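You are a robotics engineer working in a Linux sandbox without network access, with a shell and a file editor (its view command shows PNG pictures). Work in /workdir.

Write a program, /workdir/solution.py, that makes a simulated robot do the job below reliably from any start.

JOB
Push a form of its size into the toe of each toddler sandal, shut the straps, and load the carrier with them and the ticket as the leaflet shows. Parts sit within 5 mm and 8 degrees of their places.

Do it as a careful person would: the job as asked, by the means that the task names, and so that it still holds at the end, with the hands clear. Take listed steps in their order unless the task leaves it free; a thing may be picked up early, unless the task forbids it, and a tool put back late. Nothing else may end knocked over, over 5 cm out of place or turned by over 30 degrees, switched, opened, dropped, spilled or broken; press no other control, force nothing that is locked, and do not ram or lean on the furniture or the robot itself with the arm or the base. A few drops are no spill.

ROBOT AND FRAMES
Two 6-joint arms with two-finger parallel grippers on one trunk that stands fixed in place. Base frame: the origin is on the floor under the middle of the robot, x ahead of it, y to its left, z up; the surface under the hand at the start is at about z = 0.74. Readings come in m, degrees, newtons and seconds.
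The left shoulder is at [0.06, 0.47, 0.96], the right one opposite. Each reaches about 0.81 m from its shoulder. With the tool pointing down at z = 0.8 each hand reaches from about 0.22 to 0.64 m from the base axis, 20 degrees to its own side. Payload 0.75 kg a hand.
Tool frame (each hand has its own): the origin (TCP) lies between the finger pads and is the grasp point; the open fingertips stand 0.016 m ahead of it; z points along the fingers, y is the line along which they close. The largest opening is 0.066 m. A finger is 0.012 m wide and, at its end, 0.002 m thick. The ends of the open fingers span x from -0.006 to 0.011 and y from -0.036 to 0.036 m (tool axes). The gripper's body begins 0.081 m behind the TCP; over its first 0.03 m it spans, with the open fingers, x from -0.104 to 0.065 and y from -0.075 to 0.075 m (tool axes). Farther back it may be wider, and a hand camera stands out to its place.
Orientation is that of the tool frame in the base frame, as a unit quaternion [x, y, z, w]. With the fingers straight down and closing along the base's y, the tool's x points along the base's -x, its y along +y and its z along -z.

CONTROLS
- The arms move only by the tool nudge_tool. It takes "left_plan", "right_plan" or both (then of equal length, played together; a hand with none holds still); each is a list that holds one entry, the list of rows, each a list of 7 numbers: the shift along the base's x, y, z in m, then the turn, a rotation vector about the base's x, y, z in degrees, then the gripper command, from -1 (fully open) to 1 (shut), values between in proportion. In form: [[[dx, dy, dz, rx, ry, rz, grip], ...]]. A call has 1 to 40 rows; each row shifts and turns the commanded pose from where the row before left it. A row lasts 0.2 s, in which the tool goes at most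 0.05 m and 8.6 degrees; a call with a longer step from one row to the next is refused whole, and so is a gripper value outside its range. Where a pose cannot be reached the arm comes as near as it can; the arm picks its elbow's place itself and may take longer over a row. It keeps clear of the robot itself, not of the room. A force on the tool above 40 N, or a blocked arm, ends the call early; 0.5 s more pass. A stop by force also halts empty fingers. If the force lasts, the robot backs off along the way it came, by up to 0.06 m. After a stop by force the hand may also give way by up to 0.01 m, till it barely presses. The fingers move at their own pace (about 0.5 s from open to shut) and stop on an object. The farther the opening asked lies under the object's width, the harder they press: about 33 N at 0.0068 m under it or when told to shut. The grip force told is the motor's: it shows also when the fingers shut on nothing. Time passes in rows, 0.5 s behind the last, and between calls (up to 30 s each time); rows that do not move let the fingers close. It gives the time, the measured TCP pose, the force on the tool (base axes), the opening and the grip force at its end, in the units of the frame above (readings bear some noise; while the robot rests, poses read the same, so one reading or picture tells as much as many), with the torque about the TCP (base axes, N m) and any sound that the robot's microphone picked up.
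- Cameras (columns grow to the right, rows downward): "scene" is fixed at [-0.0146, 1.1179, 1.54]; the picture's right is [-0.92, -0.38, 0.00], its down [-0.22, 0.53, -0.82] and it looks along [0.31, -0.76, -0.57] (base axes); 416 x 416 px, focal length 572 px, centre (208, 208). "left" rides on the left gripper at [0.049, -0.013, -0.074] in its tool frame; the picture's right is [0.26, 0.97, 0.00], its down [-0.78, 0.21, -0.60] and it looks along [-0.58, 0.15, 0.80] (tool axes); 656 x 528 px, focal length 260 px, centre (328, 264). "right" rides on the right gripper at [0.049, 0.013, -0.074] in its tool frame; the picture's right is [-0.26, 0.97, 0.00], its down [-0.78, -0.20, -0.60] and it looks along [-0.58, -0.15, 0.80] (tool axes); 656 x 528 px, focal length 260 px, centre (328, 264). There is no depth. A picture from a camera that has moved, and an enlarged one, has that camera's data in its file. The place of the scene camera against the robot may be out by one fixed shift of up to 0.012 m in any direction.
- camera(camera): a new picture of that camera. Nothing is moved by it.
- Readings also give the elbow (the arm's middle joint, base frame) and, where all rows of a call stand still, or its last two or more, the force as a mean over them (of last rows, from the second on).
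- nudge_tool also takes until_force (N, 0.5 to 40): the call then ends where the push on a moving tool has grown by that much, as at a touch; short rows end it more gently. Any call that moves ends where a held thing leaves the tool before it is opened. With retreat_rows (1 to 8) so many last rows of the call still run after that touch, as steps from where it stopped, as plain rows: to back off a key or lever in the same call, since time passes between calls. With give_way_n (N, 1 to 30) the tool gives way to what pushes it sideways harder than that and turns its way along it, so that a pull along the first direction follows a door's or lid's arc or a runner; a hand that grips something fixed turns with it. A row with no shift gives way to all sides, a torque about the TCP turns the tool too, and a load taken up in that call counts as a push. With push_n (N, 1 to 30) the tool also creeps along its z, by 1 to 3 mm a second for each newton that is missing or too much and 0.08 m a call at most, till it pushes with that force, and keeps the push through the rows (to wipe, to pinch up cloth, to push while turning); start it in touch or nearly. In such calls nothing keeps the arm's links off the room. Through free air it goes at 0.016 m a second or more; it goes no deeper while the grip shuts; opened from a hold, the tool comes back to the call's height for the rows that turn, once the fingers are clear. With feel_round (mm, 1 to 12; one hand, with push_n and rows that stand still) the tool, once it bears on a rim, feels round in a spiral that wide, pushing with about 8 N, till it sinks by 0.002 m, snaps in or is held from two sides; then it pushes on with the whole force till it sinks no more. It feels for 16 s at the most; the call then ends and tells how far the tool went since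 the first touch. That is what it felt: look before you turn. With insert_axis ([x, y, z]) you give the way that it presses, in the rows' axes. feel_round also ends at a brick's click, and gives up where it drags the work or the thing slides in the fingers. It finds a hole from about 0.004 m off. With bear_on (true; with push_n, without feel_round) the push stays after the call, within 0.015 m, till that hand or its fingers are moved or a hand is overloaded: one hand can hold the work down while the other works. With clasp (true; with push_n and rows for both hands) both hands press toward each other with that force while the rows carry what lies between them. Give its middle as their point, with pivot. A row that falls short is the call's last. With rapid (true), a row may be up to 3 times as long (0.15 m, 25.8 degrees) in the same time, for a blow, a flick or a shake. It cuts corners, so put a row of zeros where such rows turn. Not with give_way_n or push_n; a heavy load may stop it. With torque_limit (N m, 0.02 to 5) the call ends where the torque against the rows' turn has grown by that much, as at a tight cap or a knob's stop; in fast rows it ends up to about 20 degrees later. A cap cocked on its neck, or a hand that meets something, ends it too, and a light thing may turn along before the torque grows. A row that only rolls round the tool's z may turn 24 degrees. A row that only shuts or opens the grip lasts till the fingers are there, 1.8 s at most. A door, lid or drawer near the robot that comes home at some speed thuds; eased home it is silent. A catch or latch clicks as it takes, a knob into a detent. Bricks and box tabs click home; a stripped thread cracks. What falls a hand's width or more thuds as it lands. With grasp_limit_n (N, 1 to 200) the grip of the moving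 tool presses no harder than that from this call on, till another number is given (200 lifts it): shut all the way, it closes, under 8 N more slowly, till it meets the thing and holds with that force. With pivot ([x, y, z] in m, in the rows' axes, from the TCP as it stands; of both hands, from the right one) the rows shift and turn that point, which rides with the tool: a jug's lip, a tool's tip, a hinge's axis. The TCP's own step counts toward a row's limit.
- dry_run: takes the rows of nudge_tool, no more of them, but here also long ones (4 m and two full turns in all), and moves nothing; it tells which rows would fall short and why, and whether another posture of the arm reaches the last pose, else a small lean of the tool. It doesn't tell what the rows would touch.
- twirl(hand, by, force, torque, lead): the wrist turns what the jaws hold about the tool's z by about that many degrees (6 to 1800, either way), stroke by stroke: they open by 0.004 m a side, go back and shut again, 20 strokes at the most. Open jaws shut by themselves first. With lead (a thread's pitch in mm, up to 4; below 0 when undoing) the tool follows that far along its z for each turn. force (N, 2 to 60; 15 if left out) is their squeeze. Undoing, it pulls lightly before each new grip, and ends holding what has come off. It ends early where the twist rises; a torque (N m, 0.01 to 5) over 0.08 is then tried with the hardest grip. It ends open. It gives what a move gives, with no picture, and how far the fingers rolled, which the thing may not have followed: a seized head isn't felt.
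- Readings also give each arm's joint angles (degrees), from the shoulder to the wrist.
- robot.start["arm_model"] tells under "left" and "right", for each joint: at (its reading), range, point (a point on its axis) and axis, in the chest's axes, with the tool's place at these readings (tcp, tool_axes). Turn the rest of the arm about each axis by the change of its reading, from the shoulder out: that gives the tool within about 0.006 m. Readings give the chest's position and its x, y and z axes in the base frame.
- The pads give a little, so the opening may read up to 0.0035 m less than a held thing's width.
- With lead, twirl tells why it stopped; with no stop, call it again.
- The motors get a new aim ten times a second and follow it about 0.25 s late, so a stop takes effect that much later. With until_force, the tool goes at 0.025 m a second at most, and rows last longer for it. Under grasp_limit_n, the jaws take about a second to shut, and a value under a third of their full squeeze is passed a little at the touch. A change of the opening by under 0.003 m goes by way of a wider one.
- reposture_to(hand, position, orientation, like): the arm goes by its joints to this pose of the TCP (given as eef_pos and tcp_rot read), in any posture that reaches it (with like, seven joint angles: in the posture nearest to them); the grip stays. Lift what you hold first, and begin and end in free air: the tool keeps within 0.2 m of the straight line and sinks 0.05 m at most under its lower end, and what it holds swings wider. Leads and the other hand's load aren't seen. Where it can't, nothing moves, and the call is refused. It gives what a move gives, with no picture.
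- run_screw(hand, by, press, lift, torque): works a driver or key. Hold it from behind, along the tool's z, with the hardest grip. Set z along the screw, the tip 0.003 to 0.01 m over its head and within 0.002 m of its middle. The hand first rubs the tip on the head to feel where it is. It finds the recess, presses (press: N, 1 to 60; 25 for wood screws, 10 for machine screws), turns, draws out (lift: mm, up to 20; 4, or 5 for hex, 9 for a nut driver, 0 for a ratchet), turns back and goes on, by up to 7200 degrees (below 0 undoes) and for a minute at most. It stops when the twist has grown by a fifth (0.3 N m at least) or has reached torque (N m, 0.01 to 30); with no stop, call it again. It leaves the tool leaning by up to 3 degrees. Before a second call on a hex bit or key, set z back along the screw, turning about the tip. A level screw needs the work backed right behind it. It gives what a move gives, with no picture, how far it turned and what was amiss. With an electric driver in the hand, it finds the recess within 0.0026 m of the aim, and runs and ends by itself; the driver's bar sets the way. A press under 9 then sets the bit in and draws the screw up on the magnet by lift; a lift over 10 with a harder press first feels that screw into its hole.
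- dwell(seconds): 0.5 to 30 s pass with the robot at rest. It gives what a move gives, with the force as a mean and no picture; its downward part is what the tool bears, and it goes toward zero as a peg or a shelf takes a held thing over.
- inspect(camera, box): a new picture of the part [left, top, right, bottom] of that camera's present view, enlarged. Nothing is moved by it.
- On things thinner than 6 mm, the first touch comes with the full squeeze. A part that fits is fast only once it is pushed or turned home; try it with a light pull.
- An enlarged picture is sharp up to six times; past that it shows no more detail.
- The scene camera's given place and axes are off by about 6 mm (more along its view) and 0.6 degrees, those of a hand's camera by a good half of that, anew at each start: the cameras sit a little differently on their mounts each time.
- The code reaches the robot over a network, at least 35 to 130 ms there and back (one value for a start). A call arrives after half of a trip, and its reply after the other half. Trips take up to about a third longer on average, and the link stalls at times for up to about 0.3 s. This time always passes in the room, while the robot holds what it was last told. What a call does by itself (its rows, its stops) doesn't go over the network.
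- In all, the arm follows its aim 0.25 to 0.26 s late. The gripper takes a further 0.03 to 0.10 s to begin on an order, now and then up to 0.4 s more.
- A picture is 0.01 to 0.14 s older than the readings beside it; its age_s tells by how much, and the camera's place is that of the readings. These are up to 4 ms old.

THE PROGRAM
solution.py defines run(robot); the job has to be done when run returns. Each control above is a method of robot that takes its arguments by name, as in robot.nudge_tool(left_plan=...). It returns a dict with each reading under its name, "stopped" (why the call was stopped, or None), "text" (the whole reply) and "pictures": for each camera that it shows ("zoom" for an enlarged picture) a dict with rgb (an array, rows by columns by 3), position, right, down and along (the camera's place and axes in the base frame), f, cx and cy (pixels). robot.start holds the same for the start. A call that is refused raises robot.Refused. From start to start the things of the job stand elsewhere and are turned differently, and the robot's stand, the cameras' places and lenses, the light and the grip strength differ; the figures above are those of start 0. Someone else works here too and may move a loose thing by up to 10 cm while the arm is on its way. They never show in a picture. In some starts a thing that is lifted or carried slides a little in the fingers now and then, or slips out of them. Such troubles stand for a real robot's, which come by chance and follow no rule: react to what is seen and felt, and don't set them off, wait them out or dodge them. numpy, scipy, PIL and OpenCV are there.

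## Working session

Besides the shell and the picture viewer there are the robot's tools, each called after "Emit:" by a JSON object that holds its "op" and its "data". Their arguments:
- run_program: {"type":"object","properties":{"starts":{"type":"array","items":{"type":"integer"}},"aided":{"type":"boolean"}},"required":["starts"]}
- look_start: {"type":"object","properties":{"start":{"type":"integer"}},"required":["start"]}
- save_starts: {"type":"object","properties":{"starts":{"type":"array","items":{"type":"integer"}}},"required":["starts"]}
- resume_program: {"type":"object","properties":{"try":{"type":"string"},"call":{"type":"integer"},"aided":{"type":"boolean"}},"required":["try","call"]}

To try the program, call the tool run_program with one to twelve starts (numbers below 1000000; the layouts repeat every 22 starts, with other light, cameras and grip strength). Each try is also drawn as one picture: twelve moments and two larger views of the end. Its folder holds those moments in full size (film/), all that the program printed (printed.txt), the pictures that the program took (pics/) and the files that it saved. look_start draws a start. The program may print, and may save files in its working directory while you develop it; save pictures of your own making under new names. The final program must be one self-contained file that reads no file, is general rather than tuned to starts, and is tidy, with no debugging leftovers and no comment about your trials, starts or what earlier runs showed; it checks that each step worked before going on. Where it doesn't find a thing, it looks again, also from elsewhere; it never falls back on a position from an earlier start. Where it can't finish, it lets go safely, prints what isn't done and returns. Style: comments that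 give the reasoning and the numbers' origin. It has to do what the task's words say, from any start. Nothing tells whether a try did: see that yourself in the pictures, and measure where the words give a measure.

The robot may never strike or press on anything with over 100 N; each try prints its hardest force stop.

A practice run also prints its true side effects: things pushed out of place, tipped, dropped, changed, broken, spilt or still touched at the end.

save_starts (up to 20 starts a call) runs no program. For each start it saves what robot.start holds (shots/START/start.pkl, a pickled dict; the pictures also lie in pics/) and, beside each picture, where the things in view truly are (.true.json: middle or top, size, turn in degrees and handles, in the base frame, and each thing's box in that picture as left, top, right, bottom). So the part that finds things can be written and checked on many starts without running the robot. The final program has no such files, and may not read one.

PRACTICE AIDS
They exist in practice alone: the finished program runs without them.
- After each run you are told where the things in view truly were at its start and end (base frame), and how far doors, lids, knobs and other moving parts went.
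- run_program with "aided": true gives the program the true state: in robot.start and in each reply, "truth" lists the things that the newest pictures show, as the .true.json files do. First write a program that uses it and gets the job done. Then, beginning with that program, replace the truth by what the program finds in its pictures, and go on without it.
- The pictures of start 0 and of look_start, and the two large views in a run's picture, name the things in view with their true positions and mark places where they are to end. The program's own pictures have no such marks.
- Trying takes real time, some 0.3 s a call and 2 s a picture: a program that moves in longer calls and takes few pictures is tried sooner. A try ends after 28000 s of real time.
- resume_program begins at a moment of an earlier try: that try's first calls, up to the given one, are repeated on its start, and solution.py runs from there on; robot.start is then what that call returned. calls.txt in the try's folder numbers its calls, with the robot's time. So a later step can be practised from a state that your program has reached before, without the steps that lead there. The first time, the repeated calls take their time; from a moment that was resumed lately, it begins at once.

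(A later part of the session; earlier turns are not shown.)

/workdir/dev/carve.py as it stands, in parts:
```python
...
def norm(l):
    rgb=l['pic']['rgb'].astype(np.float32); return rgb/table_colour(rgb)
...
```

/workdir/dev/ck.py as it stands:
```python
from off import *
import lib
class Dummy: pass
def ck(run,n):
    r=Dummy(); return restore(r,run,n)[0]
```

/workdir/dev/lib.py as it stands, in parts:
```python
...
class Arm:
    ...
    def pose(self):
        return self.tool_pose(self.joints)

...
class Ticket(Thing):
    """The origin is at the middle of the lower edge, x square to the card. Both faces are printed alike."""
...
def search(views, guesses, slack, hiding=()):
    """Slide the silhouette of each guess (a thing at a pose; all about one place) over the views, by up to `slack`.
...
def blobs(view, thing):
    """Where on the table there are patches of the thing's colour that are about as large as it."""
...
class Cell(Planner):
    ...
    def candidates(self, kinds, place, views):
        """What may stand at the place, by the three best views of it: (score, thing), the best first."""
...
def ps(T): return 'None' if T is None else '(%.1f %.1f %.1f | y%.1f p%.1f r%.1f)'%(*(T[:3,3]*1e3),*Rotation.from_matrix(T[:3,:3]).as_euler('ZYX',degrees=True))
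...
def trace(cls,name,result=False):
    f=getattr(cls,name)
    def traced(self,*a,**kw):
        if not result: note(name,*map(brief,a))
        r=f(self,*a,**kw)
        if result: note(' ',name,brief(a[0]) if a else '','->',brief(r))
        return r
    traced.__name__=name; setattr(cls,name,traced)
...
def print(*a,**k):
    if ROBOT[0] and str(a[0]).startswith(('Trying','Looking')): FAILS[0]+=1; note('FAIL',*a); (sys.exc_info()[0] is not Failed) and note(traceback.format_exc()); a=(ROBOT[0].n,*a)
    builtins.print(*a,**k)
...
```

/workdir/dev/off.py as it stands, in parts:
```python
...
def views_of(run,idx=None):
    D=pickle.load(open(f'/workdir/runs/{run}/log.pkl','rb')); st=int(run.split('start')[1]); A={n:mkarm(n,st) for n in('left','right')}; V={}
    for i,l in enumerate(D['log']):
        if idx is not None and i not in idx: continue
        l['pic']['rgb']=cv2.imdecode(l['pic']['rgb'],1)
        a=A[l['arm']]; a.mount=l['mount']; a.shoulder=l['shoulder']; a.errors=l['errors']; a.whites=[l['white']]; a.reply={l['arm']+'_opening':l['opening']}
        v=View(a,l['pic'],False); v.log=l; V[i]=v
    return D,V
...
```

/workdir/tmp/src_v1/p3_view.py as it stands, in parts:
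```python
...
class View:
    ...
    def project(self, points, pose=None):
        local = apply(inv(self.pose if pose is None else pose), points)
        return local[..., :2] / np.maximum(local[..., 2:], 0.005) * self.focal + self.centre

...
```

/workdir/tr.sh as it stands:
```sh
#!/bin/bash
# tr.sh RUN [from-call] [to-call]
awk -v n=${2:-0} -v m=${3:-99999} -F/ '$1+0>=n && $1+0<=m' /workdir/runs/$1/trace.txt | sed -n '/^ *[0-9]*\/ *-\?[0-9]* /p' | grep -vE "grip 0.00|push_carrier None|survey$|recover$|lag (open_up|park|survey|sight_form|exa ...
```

View /workdir/tmp/m.png

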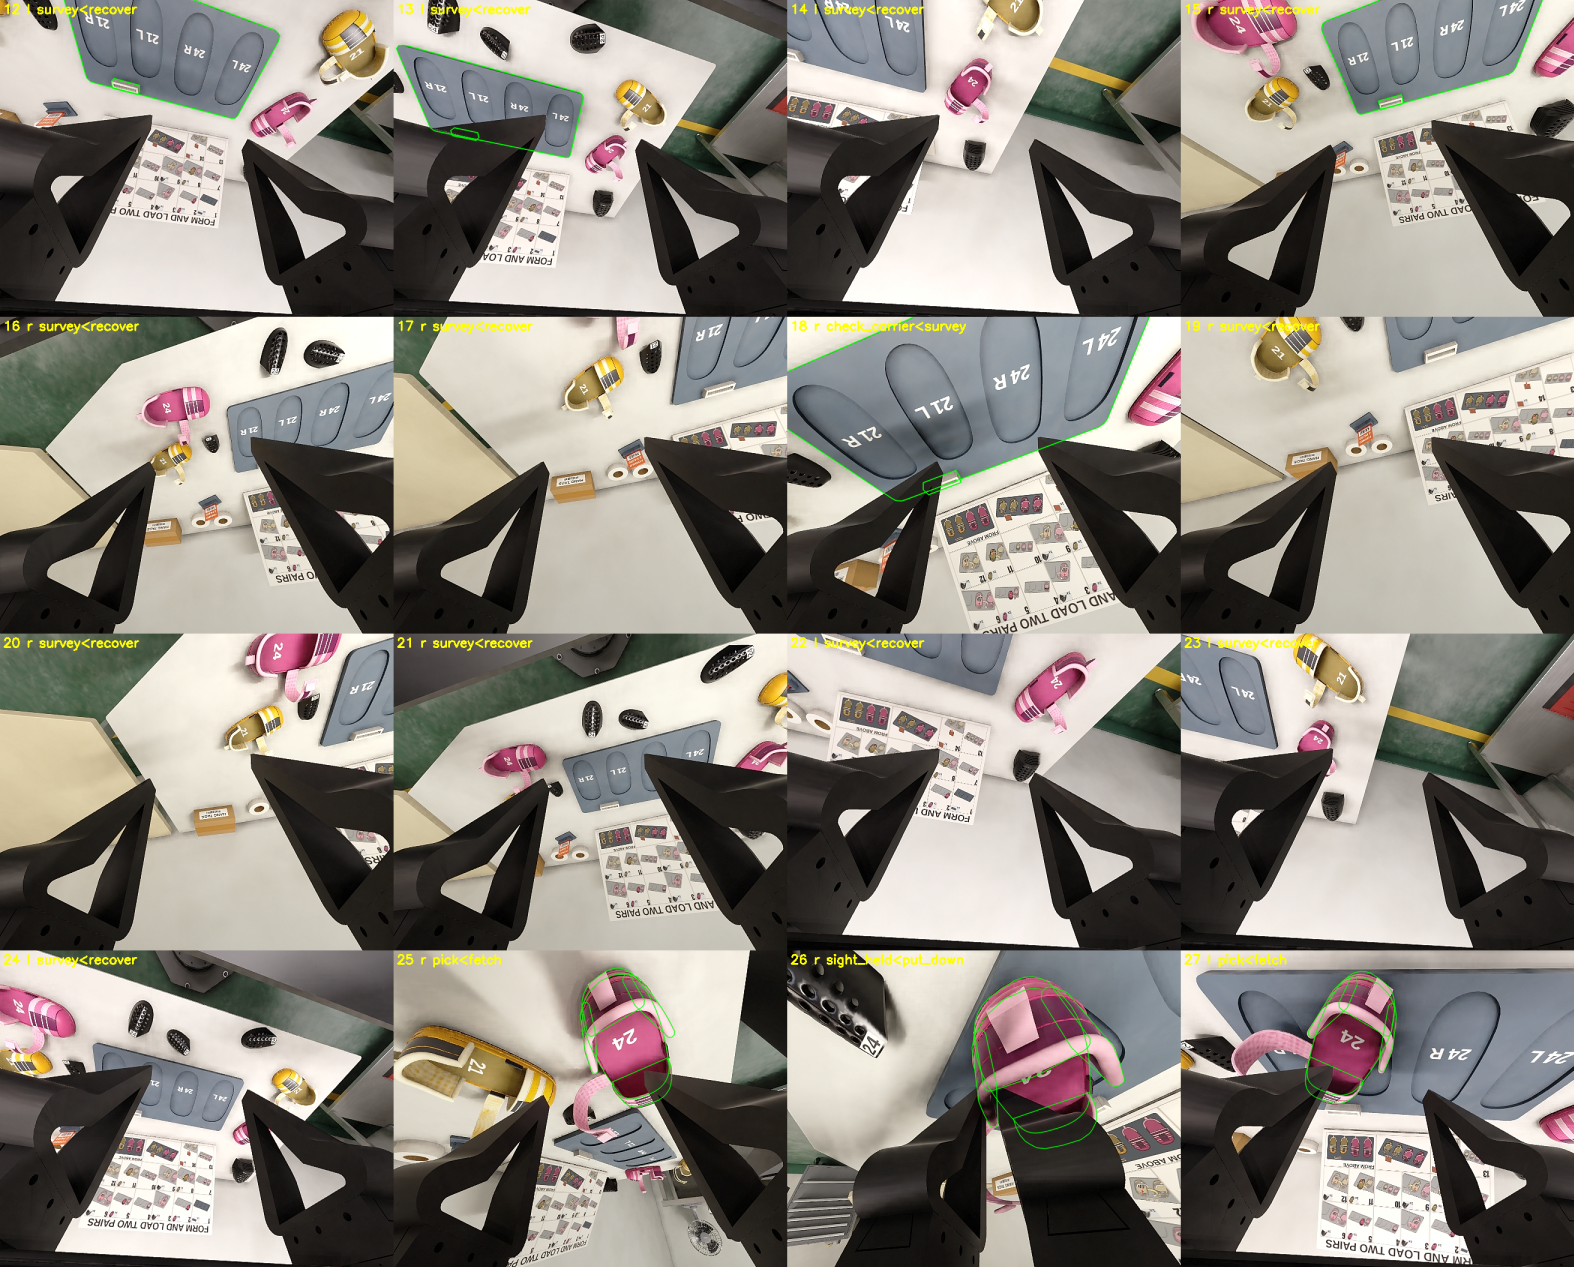

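```bash
cd /workdir/dev && export OMP_NUM_THREADS=1 && cat ../src/p3_view.py | sed -n 1,120p; cat > t19.py <<'E'
from ck import *
D,V=views_of('056_start19',range(12,25))
t=Ticket()
for i,v in V.items():
    m=(t.colours[0](cv2.GaussianBlur(v.image,(0,0),1))&(v.fingers==0))
    p=v.project(np.array([[.738,-.294,.785]]))[0]
    x,y=p.astype(int)
    sub=m[max(y-25,0):y+25,max(x-25,0):x+25]
    print(i,p.round(),m.sum(),sub.sum(),[b.round(3) for b in blobs(v,t)], v.image[y-3:y+4,x-3:x+4].reshape(-1,3).mean(0) if 0<x<650 and 0<y<520 else '')
E
python3 t19.py
```

```text
# ---------------------------------------------------------------- pictures

def stated_camera_pose(picture):
    axes = np.c_[picture["right"], picture["down"], picture["along"]]
    return frame(picture["position"], Rotation.from_matrix(axes).as_matrix())


class View:
    """A hand camera's picture, balanced so that the table is (1, 1, 1), with the joint angles it was taken at."""

    def __init__(self, arm, picture, wide):
        self.arm, self.opening = arm, arm.opening
        self.joints = arm.ideal_joints(stated_camera_pose(picture) @ inv(arm.mount))
        self.focal, self.centre = picture["f"], np.array([picture["cx"], picture["cy"]])
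        rgb = picture["rgb"].astype(np.float32)
        if wide:
            arm.whites.append(table_colour(rgb))
        self.image = rgb / np.median(arm.whites, axis=0).astype(np.float32)
        self.size = np.array(rgb.shape[1::-1])
        self.pose = arm.camera_pose(self.joints)
        self.tool = arm.tool_pose(self.joints)
        self.fingers = finger_mask(self)

    def project(self, points, pose=None):
        local = apply(inv(self.pose if pose is None else pose), points)
        return local[..., :2] / np.maximum(local[..., 2:], 0.005) * self.focal + self.centre

    def colours_at(self, points):
        """The colours where the points would show; those outside the picture or behind the fingers are left out."""
        pixels = self.project(points)
        at = pixels[lookup(self.fingers, pixels) == 0].astype(int)
        return self.image[at[:, 1], at[:, 0]]

    def on_plane(self, pixels, z):
        """Where the rays through the pixels meet the level plane at height z."""
        rays = np.c_[(pixels - self.centre) / self.focal, np.ones(len(pixels))] @ self.pose[:3, :3].T
        return self.pose[:3, 3] + rays * (z - self.pose[2, 3]) / np.minimum(rays[:, 2:], -1e-3)


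def table_colour(rgb):
    """The typical colour of the bright, nearly grey pixels."""
    pixels = rgb[::4, ::4].reshape(-1, 3)
    level = pixels.mean(axis=1)
    greyish = np.ptp(pixels, axis=1) < 0.22 * level
    if greyish.sum() < 50:
        return np.float32([190, 190, 190])
    return np.median(pixels[greyish & (level >= 0.75 * np.percentile(level[greyish], 97))], axis=0)


def sample(image, pixels):
    """Bilinear values at a two-dimensional array of pixel positions; NaN outside the picture."""
    at = pixels.astype(np.float32) - 0.5
    return cv2.remap(image, at[..., 0], at[..., 1], cv2.INTER_LINEAR,
                     borderMode=cv2.BORDER_CONSTANT, borderValue=(np.nan,) * 4)


def blueness(image):
    return (image[..., 2] - image[..., 0]) / (image.mean(axis=-1) + 0.1)


def find_edges(view, pixels, normals, reach, inside, outside):
    """Along each normal, the strongest change of colour with `inside` colour before and `outside` colour after it.

    Returns the offsets in pixels and which of them were found.
    """
    steps = np.arange(-round(reach) - 3.5, round(reach) + 3.6, 0.5)
    colours = sample(view.image, pixels[:, None] + steps[:, None] * normals[:, None])
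    change = colours[:, 9:-5] - colours[:, 5:-9]
    # Changes of hue count more than those of brightness, which shadows cause too.
    strength = np.sqrt(np.sum(change ** 2, axis=-1) + 12 * np.var(change, axis=-1))
    score = np.nan_to_num(strength * (inside(colours[:, :-14]) & outside(colours[:, 14:])))
    best = np.clip(score.argmax(axis=1), 1, score.shape[1] - 2)
    before, peak, after = (strength[np.arange(len(best)), best + k] for k in (-1, 0, 1))
    offsets = steps[7:-7][best] + 0.25 * np.clip((before - after) / np.minimum(before - 2 * peak + after, -1e-6), -2, 2)
    found = (score.max(axis=1) > 0.1) & (peak >= before) & (peak >= after) & np.isfinite(offsets)
    return offsets, found


# ---------------------------------------------------------------- the carrier

# The carrier's frame: origin on the table under its middle, x toward the toes, y toward pocket 24 L.
PLATE_HALF, PLATE_CORNER, PLATE_TOP = np.array([0.108, 0.21]), 0.012, 0.012


def plate_outline():
    quarter = np.linspace(0, np.pi / 2, 8)
    arcs = [(PLATE_HALF - PLATE_CORNER) * sign + PLATE_CORNER * np.c_[np.cos(quarter + k * np.pi / 2),
                                                                      np.sin(quarter + k * np.pi / 2)]
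            for k, sign in enumerate([(1, 1), (-1, 1), (-1, -1), (1, -1)])]
    points = resample(np.vstack(arcs), 0.005)
    along = unit(np.roll(points, -1, axis=0) - np.roll(points, 1, axis=0))
    return at_height(points, 0), at_height(along, 0), at_height(along[:, ::-1] * (1, -1), 0)


def is_plate(colours):
    return (blueness(colours) > 0.14) & (colours[..., 1] > colours[..., 0])


def is_table(colours):
    level = colours.mean(axis=-1)
    return (level > 0.55) & (np.ptp(colours, axis=-1) < 0.16 * level)


def brightness(colours):
    return colours.mean(axis=-1)


def rough_carrier_pose(view):
    """The carrier from the largest blue patch; None unless all of it is in the picture."""
    smooth = cv2.GaussianBlur(view.image, (0, 0), 1.2)
    blue = (is_plate(smooth) & (brightness(smooth) > 0.22)).astype(np.uint8)
    outlines, _ = cv2.findContours(cv2.morphologyEx(blue, cv2.MORPH_OPEN, np.ones((5, 5), np.uint8)),
                                   cv2.RETR_EXTERNAL, cv2.CHAIN_APPROX_NONE)
    if not outlines:
        return None
    outline = view.on_plane(max(outlines, key=cv2.contourArea)[:, 0] + 0.5, TABLE + PLATE_TOP)
    (x, y), sides, angle = cv2.minAreaRect(outline[:, :2].astype(np.float32))
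    # Before calibration the camera's tilt can stretch the plate by about a fifth.
12 [ 87. 195.] 470 293 [array([ 0.732, -0.288])] [0.7735 0.6336 0.5923]
13 [  6. 268.] 718 0 [] [0.3499 0.3291 0.3364]
14 [-109.  152.] 0 0 [] 
15 [265. 263.] 406 211 [array([ 0.74 , -0.284])] [0.737  0.592  0.5385]
16 [351. 323.] 512 469 [array([ 0.748, -0.296])] [0.7428 0.5817 0.5229]
17 [402. 235.] 776 632 [array([ 0.751, -0.293])] [0.7902 0.614  0.5458]
18 [170. 393.] 315 0 [] [0.6983 0.6112 0.5843]
19 [307. 194.] 920 628 [array([ 0.747, -0.296])] [0.7568 0.5906 0.5273]
20 [467. 266.] 183 0 [] [0.0528 0.0481 0.0465]
21 [285. 354.] 473 369 [array([ 0.749, -0.3  ])] [0.7621 0.6029 0.539 ]
22 [-22.  95.] 251 30 [] 
23 [-165.  194.] 1569 5 [] 
24 [108. 309.] 328 0 [] [0.872  0.6932 0.6172]
```

```bash
cd /workdir/dev && export OMP_NUM_THREADS=1 && grep -n "def is_orange" -A8 ../src/*.py | head -30; cat ../src/p5_fit.py | sed -n 1,160p; cat > t19.py <<'E'
from ck import *
D,V=views_of('056_start19',range(12,25))
j=ck('056_start19',70)
print(j.leaflet_foot,ps(j.carrier.pose))
t=Ticket()
views=list(V.values())
for s,th in j.candidates([t],np.array([.74,-.29]),views): print(s,ps(th.pose))
E
python3 t19.py
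```

```text
../src/p5_fit.py:115:def is_orange(colours):
../src/p5_fit.py-116-    return (pinkness(colours) > 0.16) & (colours[..., 2] - colours[..., 1] < 0.1 * (colours[..., 0] - colours[..., 1])) & ~is_yellow(colours)
../src/p5_fit.py-117-
../src/p5_fit.py-118-
../src/p5_fit.py-119-def is_pale(colours):
../src/p5_fit.py-120-    return colours.min(axis=-1) > 0.5
../src/p5_fit.py-121-
../src/p5_fit.py-122-
../src/p5_fit.py-123-def is_deep(colours):


# ---------------------------------------------------------------- fitting outlines

def hull_of(view, points):
    return cv2.convexHull(view.project(points).astype(np.float32))[:, 0]


def covered(view, parts, grow=0):
    """Mask of the pixels that convex parts (given in the table's frame) cover."""
    mask = np.zeros(view.size[::-1], np.uint8)
    for part in parts:
        hull = np.round(hull_of(view, part).clip(-2e4, 2e4) - 0.5).astype(np.int32)
        cv2.fillConvexPoly(mask, hull, 1)
        if grow:
            cv2.polylines(mask, [hull], True, 1, 2 * grow)
    return mask


def lookup(mask, pixels, beyond=1):
    """The mask's values at the pixels, and `beyond` outside the picture."""
    at = np.floor(pixels).astype(int)
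    inside = np.all((at >= 0) & (at < mask.shape[::-1]), axis=1)
    values = np.full(len(at), beyond, mask.dtype)
    values[inside] = mask[at[inside, 1], at[inside, 0]]
    return values


def finger_mask(view):
    pieces = [apply(view.tool, finger[k:k + 8]) for finger in finger_parts(view.opening) for k in range(0, 20, 4)]
    return covered(view, pieces, grow=int(view.focal / 80))


def outline(view, parts, spacing):
    """Points on the silhouette of a union of convex parts, their pixels and the outward normals."""
    points, normals = [], []
    for part in parts:
        pixels = view.project(part).astype(np.float32)
        corners = cv2.convexHull(pixels, returnPoints=False)[:, 0]
        following = np.roll(corners, -1)
        sides = pixels[following] - pixels[corners]
        ends = np.r_[0, np.cumsum(np.linalg.norm(sides, axis=1).clip(max=1000))]     # sides may run far out of the picture
        at = np.arange(spacing / 2, ends[-1], spacing)
        k = np.searchsorted(ends, at) - 1
        share = ((at - ends[k]) / (ends[k + 1] - ends[k]))[:, None]
        points.append((1 - share) * part[corners[k]] + share * part[following[k]])
        normals.append(unit(sides[k])[:, ::-1] * (1, -1))
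    points, normals = np.vstack(points), np.vstack(normals)
    pixels = view.project(points)
    free = lookup(covered(view, parts), pixels + 3 * normals) == 0
    return points[free], pixels[free], normals[free]


ON_TABLE = np.array([0.03, 0.03, 1e-5, 1e-5, 1e-5, 0.5])


def fit_outline(views, thing, reaches, freedom=ON_TABLE, about=None, hiding=()):
    """Move a thing's shape until its outlines lie on the edges in the views.

    reaches: how far (mm) to search in each round.
    freedom: how far the thing may be off along and round the axes of the frame `about` (by default its own, set level).
    hiding: convex parts of other things that may cover it.
    Returns the pose, the share of the visible outline that fits, and that outline's length.
    """
    pose, about = thing.pose, levelled(thing.pose) if about is None else about
    masks = [view.fingers | covered(view, hiding, grow=int(view.focal / 100)) for view in views]
    x = np.zeros(6)
    for reach in reaches:
        motion = about @ small_motion(x) @ inv(about)
        rows, visible = [], 0
        for (view, mask), (parts, colours) in itertools.product(zip(views, masks), thing.outlines):
            placed = [apply(motion @ pose, part) for part in parts]
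            pixel = np.linalg.norm(view.pose[:3, 3] - (motion @ pose)[:3, 3]) / view.focal
            points, pixels, normals = outline(view, placed, max(2 * MM / pixel, 2))
            seen = lookup(mask, pixels) == 0
            if not seen.any():
                continue
            visible += seen.sum()
            points, pixels, normals = points[seen], pixels[seen], normals[seen]
            offsets, found = find_edges(view, pixels, normals, max(reach * MM / pixel, 1.5), *colours)
            # An edge and the camera span a plane, in which the shape's point should lie.
            edges = (pixels + offsets[:, None] * normals - view.centre)[found] / view.focal
            planes = unit(np.c_[normals[found], -np.sum(edges * normals[found], axis=1)]) @ view.pose[:3, :3].T
            noise = np.hypot(0.4 * MM, 0.4 * pixel)       # the shapes' error, and the edges'
            rows.append(np.c_[apply(inv(motion @ about), points[found]), planes @ about[:3, :3],
                              planes @ (view.pose[:3, 3] - about[:3, 3]), np.full(len(planes), noise)])
        rows = np.vstack(rows + [np.zeros((0, 8))])
        if len(rows) < 8:
            return pose, 0.0, 0.0
        points, planes, levels, noise = rows[:, :3], rows[:, 3:6], rows[:, 6], rows[:, 7]
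        for _ in range(5):
            turned = points @ exp_rot(x[3:]).T
            misfit = np.sum((turned + x[:3]) * planes, axis=1) - levels
            # Neighbouring points err alike, so that about ten of them count as one.
            weights = 0.1 / (noise ** 2 + (0.15 * reach * MM) ** 2) / (1 + (misfit / (noise + 0.15 * reach * MM)) ** 2)
            slopes = np.c_[planes, np.cross(turned, planes)]
            x = x - np.linalg.solve(slopes.T * weights @ slopes + np.diag(freedom ** -2.0),
                                    slopes.T @ (weights * misfit) + x / freedom ** 2)
    share = np.sum(np.abs(misfit) < 2.5 * noise) / visible
    return about @ small_motion(x) @ inv(about) @ pose, share, visible * 2 * MM


def pinkness(colours):
    return (colours[..., 0] - colours[..., 1]) / (brightness(colours) + 0.1)


def is_pink(colours):
    return (pinkness(colours) > 0.08) & (colours[..., 2] > colours[..., 1])


def is_yellow(colours):
    return (blueness(colours) < -0.08) & (colours[..., 1] - colours[..., 2] > 0.6 * (colours[..., 0] - colours[..., 1]))


def is_orange(colours):
    return (pinkness(colours) > 0.16) & (colours[..., 2] - colours[..., 1] < 0.1 * (colours[..., 0] - colours[..., 1])) & ~is_yellow(colours)


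def is_pale(colours):
    return colours.min(axis=-1) > 0.5


def is_deep(colours):
    return colours.min(axis=-1) < 0.5


def is_black(colours, most=0.36):
    return (brightness(colours) < most) & (np.ptp(colours, axis=-1) < 0.075)


def is_glossy_black(colours):
    return is_black(colours, 0.6)


def is_not_black(colours):
    return ~is_black(colours, 0.4)


def is_grey(colours):
    return (brightness(colours) > 0.25) & is_bare(colours)


def is_bare(colours):
    """Table, also in deep shadow."""
    return (brightness(colours) > 0.12) & (np.abs(blueness(colours)) < 0.12) & (np.abs(pinkness(colours)) < 0.08)


def is_not_orange(colours):
    return ~is_orange(colours)


def is_ground(colours):
    """Table or plate, also in shadow."""
    return (brightness(colours) > 0.1) & (pinkness(colours) < 0.06) & (blueness(colours) > -0.06)


SANDAL_COLOUR = {24: is_pink, 21: is_yellow}
0.625669614558912 (501.7 29.4 740.0 | y0.3 p0.0 r0.0)
0.8770586707375266 (738.9 -294.8 747.5 | y20.5 p-0.0 r0.0)
0.8770586707375266 (738.9 -294.8 747.5 | y-159.5 p0.0 r-0.0)
```

```bash
cd /workdir/dev && export OMP_NUM_THREADS=1 && cat pl1.py; cat > t19.py <<'E'
from ck import *
import glob
for run in sys.argv[1:]:
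    cks=sorted(int(f.split('ck')[-1][:-4]) for f in glob.glob(f'/workdir/runs/{run}/ck*.pkl'))
    j=ck(run,cks[0])
    D,V=views_of(run,range(12,19))
    t=Ticket(); views=[v for v in V.values() if v.log['tag'].startswith(('survey','check_c'))]; places=[]
    for v in views:
        for p in blobs(v,t):
            if all(np.linalg.norm(p-o)>.03 for o in places): places.append(p)
    out=[]
    for p in places:
        o=j.candidates([t],p,views)
        if o: out.append('%.2f (%d %d)'%(o[0][0],*(o[0][1].pose[:2,3]*1e3)))
    tr=[t['centre'] for v in views for t in v.log['truth'] or [] if t['name']=='lot ticket'][:1]
    print(run,'foot %.3f'%j.leaflet_foot,tr,out)
E
python3 t19.py $(cd ../runs; ls -d 056_* 055_*)
```

```text
import sys; sys.path.insert(0,'/workdir/dev'); sys.path.insert(0,'/workdir')
from lib import *
import json,glob,time
class Rb: pass
def mkarm(name,st=8):
    r=Rb(); r.start=pickle.load(open(f'/workdir/shots/{st%22}/start.pkl','rb')); return Arm(r,name)
def layout(st):
    th={}
    for f in glob.glob(f'/workdir/shots/{st}/pics/*.true.json'):
        for t in json.load(open(f))['things']: th[(t['name'],tuple(t['centre']))]=t
    out={}
    for (n,_),t in sorted(th.items()):
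        if 'yaw' not in t: continue
        T=flat(t['centre'][0],t['centre'][1],(t['yaw']+90)*DEG)
        if 'toddler sandal' in n and 'strap' not in n: T=T@frame(pos(7*(1 if 'pink' in n else .895),0,0))
        out.setdefault(n,[]).append(T)
    return out
def world(st):
    Y=layout(st); P=Planner([mkarm('left',st),mkarm('right',st)]); P.carrier.pose=Y['sandal carrier'][0]
    for s in P.sandals: s.pose=Y[f"{'pink' if s.size==24 else 'yellow'} {'left' if s.foot>0 else 'right'} toddler sandal"][0]
    for f,T in zip(P.forms,Y['large toe form']+Y['small toe form']): f.pose=T
    P.stand.pose=Y['lot ticket'][0]; P.ticket.pose=raised(P.stand.pose,.0075)
    P.leaflet_foot=P.carrier.beads[:,0].max()+.015
    P.floor=np.vstack([t.beads[:,:2] for t in [P.carrier]+P.sandals+P.forms if t.pose is not None])
    return P
def carry(P,th,goals):
    out=''
    for _ in range(3):
        c,arm,hold,stop=P.transfer(th,goals); out+=' %s%.1f'%(arm.name[0],c)+('L%d%s'%(round(np.arctan2(hold[0,2],-hold[2,2])/DEG),'t'*int(hold[0,0]>0)) if isinstance(th,Form) else '')
        if stop is None: return out
        out+='>(%.2f %.2f%s)'%(stop[0,3],stop[1,3],'p' if tilt_of(stop)>.1 else 'c'*int(stop[2,3]>.745)); th.pose=stop
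    return out+'!!'
def shift(P,f,easy):
    d=P.best_shift(f,easy)
    if d is None: return np.zeros(3)
    P.move_carrier(P.carrier.pose@frame(d)); return d
if __name__=='__main__':
  for st in map(int,sys.argv[1:]):
    P=world(st); tot=0; t=time.time()
    for s in P.sandals:
        c0=P.seating_cost(s); d=shift(P,lambda:P.seating_cost(s)+min(P.stuffing_cost(s),15),6) if c0>3 else np.zeros(3); tot+=d; line='%2d %s %4.1f'%(st,s.name[7:],c0)
        if d.any(): line+=' SHIFT%s->%.1f'%((d[:2]*1e3).round(),P.seating_cost(s))
        line+=carry(P,s,P.accesses(s,P.carrier.place_of(s))); s.pose=P.carrier.place_of(s); P.load.append(s)
        c0=P.stuffing_cost(s); d=shift(P,lambda:P.stuffing_cost(s),6.5); tot+=d
        if d.any(): line+=' | %.1f SHIFT%s'%(c0,(d[:2]*1e3).round())
        F=[f for f in P.forms if f.size==s.size and f not in P.load and f.pose is not None] or [Form(s.size,flat(.33,0,0))]; G=P.insertions(F[0],s)
        f=min(F,key=lambda f:P.transfer(f,G)[0]); line+=' | ins%.1f'%G.min()+carry(P,f,G)
        f.pose=s.pose@frame(mm(-9,0,FOOTBED*s.scale)); P.load.append(f); line+=' push%.1f'%P.form_stroke(s,f)[0]
        f.pose=s.form_home; line+=' strap%.1f'%P.strap_stroke(s)[0]; s.strap=0
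        print(line,flush=True)
    c0=P.ticket_plan()[0]; d=shift(P,P.ticket_cost,4); tot+=d; plan=P.stand_plan()
    if plan: print('stand ->',ps(plan[2])); P.stand.pose=plan[2]; P.ticket.pose=raised(plan[2],.0075); tot+=shift(P,P.ticket_cost,3)
    print('%2d ticket %.1f shift %s -> %.1f %s; total %s back %.1f  %.0fs'%(st,c0,(d[:2]*1e3).round(),P.ticket_plan()[0],ps(P.ticket_plan()[2]),(tot[:2]*1e3).round(),P.carrier_stroke(-tot)[0] if abs(tot[1])>.001 else 0,time.time()-t),flush=True)
055_start1 foot 0.719 [[0.737, -0.292, 0.785]] ['0.88 (737 -290)']
055_start10 foot 0.635 [[0.649, -0.228, 0.785]] ['0.72 (647 -230)']
055_start20 foot 0.579 [[0.685, -0.209, 0.785]] ['1.00 (675 -208)']
055_start3 foot 0.662 [[0.667, -0.333, 0.785]] ['0.83 (670 -326)', '0.83 (670 -326)']
055_start45 foot 0.720 [[0.737, -0.292, 0.785]] ['0.92 (737 -289)']
055_start7 foot 0.676 [[0.699, -0.248, 0.785]] ['0.82 (699 -244)']
056_start1 foot 0.719 [[0.737, -0.292, 0.785]] ['0.82 (737 -290)']
056_start10 foot 0.635 [[0.649, -0.228, 0.785]] ['0.78 (646 -231)']
056_start11 foot 0.694 [[0.697, -0.396, 0.785]] ['0.97 (700 -390)']
056_start12 foot 0.706 [[0.727, -0.188, 0.785]] ['1.04 (723 -183)']
056_start13 foot 0.646 [[0.731, -0.297, 0.785]] ['0.97 (727 -295)']
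056_start14 foot 0.681 [[0.74, -0.372, 0.785]] ['0.79 (737 -379)', '1.00 (737 -379)']
056_start16 foot 0.687 [[0.731, -0.313, 0.785]] ['0.97 (734 -314)']
056_start19 foot 0.626 [[0.738, -0.294, 0.785]] ['0.87 (739 -294)']
056_start21 foot 0.653 [[0.736, -0.228, 0.785]] ['1.01 (732 -233)']
056_start3 foot 0.662 [[0.667, -0.333, 0.785]] ['0.85 (670 -326)', '0.85 (670 -326)']
056_start4 foot 0.729 [[0.782, -0.31, 0.785]] ['0.87 (783 -303)']
056_start9 foot 0.694 [[0.744, -0.322, 0.785]] ['0.84 (746 -320)', '1.06 (746 -320)']
```

```bash
cd /workdir && ./tr.sh 056_start3 140 600 | cut -c1-130 | head -150
```

```text
 140/ 31 lag straighten<push_form [ 0.1 -0.8 0.6] [-0.1 -0.1 -0.1] op 0.0001
 147/ 33 sight sight_form sandal 24 L d (0.3 0.2 0 y-0.1) score 1.32 1.32
 147/ 33 form (40.9 -6.7 12.5 y-10.0 p0.0 r0) score 0.08 0.21 0.64 true (39.8 -4.5 1.0) y-9 tilt 0
 147/ 33 straighten sandal 24 L form 24
 152/ 33 lag straighten<push_form [-0.3 0.7 0.3] [ 0.1 0.1 -0.3] op 0
 159/ 35 sight sight_form sandal 24 L d (-0.3 -0.6 0 y-0.3.0) score 1.42 1.42
 159/ 35 form (41.3 2.9 12.5 y-17.7 p0.0 r0) score 0.09 0.22 0.74 true (41.2 2.5 1.0) y-18 tilt 0
 159/ 35 straighten sandal 24 L form 24
 163/ 35 lag straighten<push_form [ 2. -1. 1.2] [-0.2 0. 0.2] op 0
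 170/ 37 sight sight_form sandal 24 L d (0.2 0.6 0 y0.3) score 1.32 1.32
 170/ 37 form (41.3 -5.4 12.5 y-11.8) score 0.08 0.21 0.62 true (40.9 -3.5 1.0) y-11 tilt 0
 170/ 37 straighten sandal 24 L form 24
 174/ 37 lag straighten<push_form [-0.1 0.5 0.7] [-0.2 -0. 0.1] op 0
 181/ 39 sight sight_form sandal 24 L d (0 -0.2 0 y0.1) score 1.35 1.35
 181/ 39 form (41.1 -7.3 12.5 y-8.6 p0.0 r0) score 0.06 0.21 0.59 true (39.8 -5.5 1.0) y-8 tilt 0
 181/ 39 straighten sandal 24 L form 24
 186/ 39 lag straighten<push_form [-1.1 0.5 0.6] [ 0. 0.3 -0. ] op 0
 193/ 41 sight sight_form sandal 24 L d (-0.1 -0.2 0 y-0.3.0) score 1.39 1.39
 193/ 41 form (41.9 2.8 12.5 y-17.5 p0.0 r0) score 0.08 0.22 0.66 true (41.2 2.5 1.0) y-18 tilt 0
 193/ 41 ## shut the strap of the sandal 24 L
 193/ 41 shut_strap sandal 24 L
 197/ 41 lag shut_strap<attempt [-0.2 -0.8 -0.5] [-0.2 0.1 -0.3] op 0
 198/ 41 SOUND heard: click
 198/ 41 lag shut_strap<attempt [-0. -0.7 -0.1] [-0.1 0. -0.3] op 0
 205/ 43 sight examine sandal 24 L d (-0.3 -0.2 0.4 y-0.2 p-0.7 r0.6) score 1.21 1.21
 205/ 43 strap 0 [0]
 205/ 43 off (2.3 0.4 0.4 y-0.3 p-0.7 r0.6)
 205/ 43 fit is_seated<is_seated carrier d (-0.8 -0.3 1.6 y-0.2 p-0.1 r-0.2) share 0.81 len 1.35
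 205/ 43 ## seat the sandal 24 R
 205/ 43 seat sandal 24 R
 205/ 43 pick left sandal 24 R (-40.0 -32.4 42.0 y165.0 p-40.0 r180.0)
 210/ 44 sight pick sandal 24 R d (0.7 -1.4 0 y-0.5) score 1.45 1.45
 217/ 44 put_down left (540.8 -29.8 747.0 y-176.6)
 217/ 44 carry 38 [27 38 38 38 38 38 38 38 38 38] cpu 0.1
 218/ 44 lag put_down<seat [-2.2 0.8 -2.2] [ 0.1 0.2 -0.2] op 0.0038
 219/ 45 fit sight_held<put_down sandal 24 R d (0.2 -3.2 0.1 y-1.5 p0.9 r-1.3) share 0.64 len 0.26
 223/ 45 lag put_down<seat [ 1.9 -1.6 3.9] [-0.3 -0.4 -0.2] op 0.0038
 231/ 47 fit track_carrier<examine carrier d (-1.2 0.4 0 y-0.1) share 0.76 len 1.20
 231/ 47 fit track_carrier<examine carrier d (-0.9 8.1 0 y0.9) share 0.70 len 1.32
 231/ 47 fit track_carrier<examine carrier d (-0.7 8.1 0 y-0.1) share 0.71 len 1.25
 231/ 47 sight examine sandal 24 R d (-1.4 2.1 2.1 y0.1 p0.0 r-0.4) score 1.46 1.46
 231/ 47 strap 82 [89.3]
 231/ 47 off (-0.4 1.6 2.1 y0.2 p0.0 r-0.4)
 231/ 47 fit is_seated<is_seated carrier d (0.1 -0.3 0.5 y0.1 p0.2 r0) share 0.69 len 1.36
 231/ 47 ## put a form into the sandal 24 R
 231/ 47 insert_form sandal 24 R
 231/ 47 push_carrier [ 12. -50. 0.]
 236/ 47 lag reach_down<push_carrier [-2.9 0.2 -1.6] [-0.2 0.5 -0.1] op 0.0659
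 238/ 47 lag push_carrier<make_easy [ 1.5 -4.7 -1.3] [-0.4 -0.1 0.2] op 0.0659
 239/ 47 lag push_carrier<make_easy [ 1.7 -3.2 -0.7] [-0.2 -0.2 0. ] op 0.0659
 243/ 48 fit track_carrier<check_carrier carrier d (-10.1 -0.5 0 y0.7 p0.0 r0) share 0.88 len 0.55
 243/ 48 fit track_carrier<check_carrier carrier d (0 0 0 y0.0 p0.0 r0) share 0.91 len 0.55
 243/ 48 pick left form 24 (-2.9 0 19.9 y0 p30.0 r180.0)
 248/ 49 sight pick form 24 d (1.1 -0.1 0 y0.8) score 1.27 1.27
 254/ 49 grip 0.0488
 255/ 49 grip 0.0488
 255/ 49 put_down left (400.2 99.0 747.6 y4.0 p-21.7 r0.0)
 255/ 49 carry 31 [26 26 26 26 26 26 26 26] cpu 0.1
 259/ 49 lag put_down<fetch [-1.5 0.8 2.1] [0.1 0.1 0.1] op 0.0484
 261/ 49 pick left form 24 (1.1 0 12.6 y180.0 p10.0 r180.0)
 266/ 50 sight pick form 24 d (-2.9 2.2 1.2 y0.1.0) score 1.30 1.30
 270/ 50 grip 0.0503
 271/ 50 grip 0.0503
 271/ 50 carry 79 [ 26 25 27 31 30 26 26 26 26 29 31 28 86 115 114 114 113 112 111 110] cpu 0.7
 273/ 50 grip 0.0502
 274/ 51 fit sight_held<insert_form form 24 d (-0.8 -1.9 1.8 y-0.7 p0.8 r-0.5) share 0.72 len 0.30
 274/ 51 FAIL Trying to put a form into the sandal 24 R: the form 24 lies badly in the fingers.
 275/ 51 grip 0.0502
 275/ 51 put_down left (396.9 101.0 747.6 y4.1 p-21.7 r0)
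 275/ 51 carry 71 [98 95 90 84 77 69 62 54 47 24 57 56 55 53 52 51 50 40] cpu 0.6
 280/ 51 lag put_down<free_hand [ 1. -2.1 2.6] [-0.5 -0.2 -0.2] op 0.0502
 301/ 57 lag check_carrier<survey [-0.5 -1.7 -3.2] [-0.5 0.4 -0.2] op 0.0659
 302/ 58 fit track_carrier<check_carrier carrier d (0.2 -0.4 0 y0) share 0.97 len 0.41
 302/ 58 fit track_carrier<check_carrier carrier d (0 0 0 y0) share 0.96 len 0.45
 302/ 58 load [] 1.41 1.48 of 2
 302/ 58 ## put a form into the sandal 24 R
 302/ 58 insert_form sandal 24 R
 302/ 58 pick left form 24 (-0.3 0 11.9 y180.0 p5.0 r180.0)
 307/ 59 sight pick form 24 d (-0.6 -0.1 0.2 y-0.1) score 1.18 1.18
 313/ 59 grip 0.0514
 314/ 59 grip 0.0514
 314/ 59 carry 74 [ 26 26 28 30 30 28 26 26 28 31 14 65 91 93 94 95 97 98 100] cpu 0.5
 316/ 59 grip 0.0514
 317/ 60 fit sight_held<insert_form form 24 d (-1.3 1.1 2.0 y-1.2 p-0.1 r1.0) share 0.67 len 0.31
 326/ 60 lag insert_form<attempt [-1.6 -0.5 -3.8] [ 0.1 -0. 0. ] op 0.0514
 327/ 60 lag move<insert_form [-1.4 -0.9 -2.6] [ 0. 0.2 -0. ] op 0.0514
 329/ 60 lag move<insert_form [ 1.3 -1.3 4.3] [-0.3 -0.4 -0.2] op 0.0514
 332/ 60 lag insert_form<attempt [1. 0.7 0.1] [ 0. 0.2 -0.2] op 0.0514
 332/ 60 grip 0.0514
 334/ 60 ## push the form home in the sandal 24 R
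 334/ 60 push_form sandal 24 R
 340/ 62 sight sight_form sandal 24 R d (2.0 1.3 0 y-0.4) score 1.17 1.17
 340/ 62 form (-11.6 4.2 12.5 y1.7.0) score 0.77 -0.23 -0.21 true (-11.6 5.3 1.0) y1 tilt 0
 340/ 62 shove sandal 24 R form 24 0.0040
 340/ 62 FAIL Trying to push the form home in the sandal 24 R: no hand can push the form 24.
 358/ 69 fit track_carrier<check_carrier carrier d (0.1 -0.4 0 y0.0) share 0.98 len 0.51
 358/ 69 fit track_carrier<check_carrier carrier d (0 0 0 y0.0.0) share 0.97 len 0.52
 358/ 69 load [] 1.45 1.43 of 2
 358/ 69 find [('form 21', True), ('form 21', True)] doubt [[226. 302. 764.]]
 365/ 71 ## push the form home in the sandal 24 R
 365/ 71 push_form sandal 24 R
 370/ 73 sight sight_form sandal 24 R d (-0.2 -0.5 0 y0.2) score 1.32 1.32
 370/ 73 form (-11.2 5.0 12.5 y1.8) score 0.93 -0.04 -0.32 true (-11.6 5.3 1.0) y1 tilt 0
 370/ 73 shove sandal 24 R form 24 0.0040
 370/ 73 FAIL Trying to push the form home in the sandal 24 R: no hand can push the form 24.
 388/ 80 fit track_carrier<check_carrier carrier d (0 0.1 0 y-0.1.0) share 0.96 len 0.53
 388/ 80 fit track_carrier<check_carrier carrier d (0 0 0 y0.0.0) share 0.97 len 0.52
 388/ 80 load [] 1.42 1.43 of 2
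 388/ 80 find [('ticket', False)] doubt [[ 670. -326. 785.]]
 392/ 82 ## push the form home in the sandal 24 R
 392/ 82 push_form sandal 24 R
 396/ 84 sight sight_form sandal 24 R d (0.4 -0.5 0 y0.9 p0.0 r0) score 1.31 1.31
 396/ 84 form (-11.5 5.9 12.5 y1.4.0) score 0.53 -0.11 -0.21 true (-11.6 5.3 1.0) y1 tilt 0
 396/ 84 shove sandal 24 R form 24 0.0040
 396/ 84 FAIL Trying to push the form home in the sandal 24 R: no hand can push the form 24.
 413/ 91 fit track_carrier<check_carrier carrier d (0.1 -0.6 0 y0 p0.0 r0) share 0.97 len 0.61
 413/ 91 fit track_carrier<check_carrier carrier d (0 0 0 y0.0 p0.0 r0) share 0.98 len 0.61
 413/ 91 load [] 1.47 1.39 of 2
 413/ 91 ## push the form home in the sandal 24 R
 413/ 91 push_form sandal 24 R
 417/ 93 sight sight_form sandal 24 R d (-0.5 0.6 0 y-1.0) score 1.30 1.30
 417/ 93 form (-10.7 4.8 12.5 y1.6) score 0.86 -0.16 -0.31 true (-11.6 5.3 1.0) y1 tilt 0
 417/ 93 shove sandal 24 R form 24 0.0040
 422/ 93 lag shove<push_form [3.4 0.5 8.2] [-0.6 -1. 0.1] op 0.0034
 429/ 95 sight sight_form sandal 24 R d (8.9 -7.4 0 y1.5) score 1.33 1.33
 429/ 95 form (28.8 -4.0 12.5 y-18.1 p0.0 r0) score 0.18 0.18 0.93 true (26.7 -5.0 1.0) y-20 tilt 0
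 429/ 95 shove sandal 24 R form 24 0.0050
 432/ 95 lag reach_down<shove [-0.2 1.5 -3. ] [0.1 0.4 0.1] op 0.0044
 435/ 95 lag shove<push_form [5. 1. 7.9] [-0.9 -0.8 0.5] op 0.0044
 435/ 95 FAIL Trying to push the form home in the sandal 24 R: the left arm cannot reach along its way.
 452/101 fit track_carrier<survey carrier d (13.4 -5.7 0 y-0.9) share 0.96 len 1.73
 454/101 lag check_carrier<survey [2.4 1.8 1.7] [ 0.3 -0.3 -0.1] op 0.0659
 455/102 fit track_carrier<check_carrier carrier d (0.1 -0.3 0 y0.0) share 0.97 len 0.50
 455/102 fit track_carrier<check_carrier carrier d (0 0 0 y0) share 0.95 len 0.50
 455/102 load [] 1.40 1.47 of 2
 455/102 ## push the form home in the sandal 24 R
 455/102 push_form sandal 24 R
 459/104 sight sight_form sandal 24 R d (-5.4 3.9 0 y1.1) score 1.37 1.37
 459/104 form (31.6 -3.6 12.5 y-23.5) score 0.09 0.16 0.60 true (31.9 -2.7 1.0) y-22 tilt 0
 459/104 shove sandal 24 R form 24 0.0040
 466/104 lag shove<push_form [3.4 0.5 4. ] [-0.4 -0.2 0.4] op 0.003
 473/106 sight sight_form sandal 24 R d (7.3 -3.5 0 y-1.7) score 1.30 1.29
 473/106 form (33.2 -1.3 12.5 y-24.4 p0.0 r0) score 0.15 0.21 0.97 true (33.0 -1.8 1.0) y-25 tilt 0
 473/106 shove sandal 24 R form 24 0.0050
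 477/106 lag shove<push_form [3.5 0.9 5.4] [-0.6 -0.3 0.5] op 0.004
 484/108 sight sight_form sandal 24 R d (5.8 -3.5 0 y-0.3.0) score 1.30 1.30
 484/108 form (34.9 -0.2 12.5 y-26.4) score 0.16 0.16 0.92 true (34.0 -0.1 1.0) y-27 tilt 0
 484/108 shove sandal 24 R form 24 0.0060
 488/108 lag shove<push_form [3.8 0.5 4.1] [-0.1 -0.4 0.3] op 0.0036
 489/108 lag shove<push_form [ 2. -0.3 12.7] [-0.5 -0.6 0.4] op 0.0039
```

```bash
cd /workdir && cat > fm.sh <<'E'
#!/bin/bash
for r in "$@"; do echo "== $r"; grep -E "   form \(|[0-9] (shove|straighten|shut_strap|insert_form) " runs/$r/trace.txt | python3 -c "
import sys,re
out=''
for l in sys.stdin:
    if 'insert_form' in l: out+=('\n' if out else '')+l.split('sandal')[1].strip()+': '
    elif '   form (' in l:
        m=re.search(r'true \((\S+) (\S+) (\S+)\) y(\S+)',l); e=re.search(r'form \((\S+) (\S+) \S+ \| y(\S+)',l)
        out+='(%.0f %.0f %s)'%(float(m[1]),float(m[2]),m[4]) if m else '~(%.0f %.0f %.0f)'%tuple(map(float,e.groups()))
    elif 'shove' in l: out+=' > '
    elif 'straighten' in l: out+=' S '
print(out)
"; done
E
chmod +x fm.sh; ./fm.sh $(cd runs; ls -d 056_*)
```

```text
== 056_start1
24 L: (-6 -2 4) > (40 -2 2)
24 R: (-8 2 0) > (39 -2 0)
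21 L: (-8 -2 4) > (37 -2 2)
21 R: (-6 3 -3) > (37 2 -3)
== 056_start10
24 L: (-13 -1 0) > (39 1 3)
24 R: (-11 4 2) > (41 0 0)
21 L: (-10 -1 0) > (37 -3 1)
21 R: (-9 1 -2) > (36 1 -1)
== 056_start11
24 L: (-11 3 1) > (39 2 0)
24 R: (-5 1 1) > (39 -1 0)
21 L: (-6 0 1) > (-6 0 2) > (36 -0 0)
21 R: (-7 4 2) > (37 4 -2) S (37 -0 1)
== 056_start12
24 L: (-11 -1 5) > (40 -2 3)
24 R: (-7 6 3) > (40 2 -1)
21 L: 
21 L: (-9 -7 0) > (36 -5 3)
21 R: (-9 3 1) > (37 6 -1) S (36 -0 3)
== 056_start13
24 L: 
24 L: (-11 -5 2) > (39 -1 7) S (39 2 1)
24 R: (-11 4 2) > (41 -0 1)
21 L: (-9 -6 2) > (36 -5 4) S (36 -2 0)
21 R: (-5 5 1) > (36 5 -1) S (36 0 2)
== 056_start14
24 L: 
24 L: (-8 -1 2) > (40 -2 1)
24 R: (-8 4 -2) > (40 6 -1) S (40 -0 3)
21 L: (-7 -2 -1) > (35 2 -1)
21 R: (-5 1 -1) > (36 1 -3)
== 056_start16
24 L: 
24 L: (-8 -3 -1) > (40 -2 1)
24 R: 
24 R: (-10 7 1) > (40 1 -2)
21 L: (-7 1 1) > (36 0 0)
21 R: (-6 5 -3) > (37 4 -4) S (35 -1 0)
== 056_start19
24 L: (-11 -6 4) > (40 -2 5)
24 R: (-10 6 -4) > (39 1 -7) S (39 -2 -2)
21 L: (-11 1 4) > (36 0 4)
21 R: (-5 3 -5) > (37 3 -3)
== 056_start21
24 L: (-12 -5 2) > (40 -3 4)
24 R: (-4 0 2) > (40 -1 0)
21 L: (-12 -3 3) > (36 -3 5)
21 R: (-10 6 0) > (37 4 -3) S (37 2 -1) S (37 1 1)
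== 056_start3
24 L: (-10 -4 -3) > (41 -4 -10) S (40 -4 -9) S (41 2 -18) S (41 -4 -11) S (40 -6 -8) S (41 2 -18)
24 R: 
24 R: (-12 5 1) > (-12 5 1) > (-12 5 1) > (-12 5 1) > (27 -5 -20) > (32 -3 -22) > (33 -2 -25) > (34 -0 -27) > (37 1 -28) S (33 -3 -16) > (38 0 -16) S (36 -4 -1)
== 056_start4
24 L: (-7 -1 2) > (40 -2 1)
24 R: (-10 3 1) > (39 -2 -1)
21 L: (-4 -7 5) > (-4 -7 5) > (36 -3 13) S (34 4 3) > (34 1 5)
21 R: (-9 4 2) > (36 7 -4) S (36 1 1)
== 056_start9
24 L: (-4 -3 2) > (41 -3 2)
24 R: (-12 4 1) > (40 7 5) S (41 3 9) S (41 5 7) S (41 2 10) S (41 3 7) S (41 4 6)
21 L: (-6 0 -1) > (35 1 -2)
21 R: (-7 3 -2) > (36 4 -2)
```

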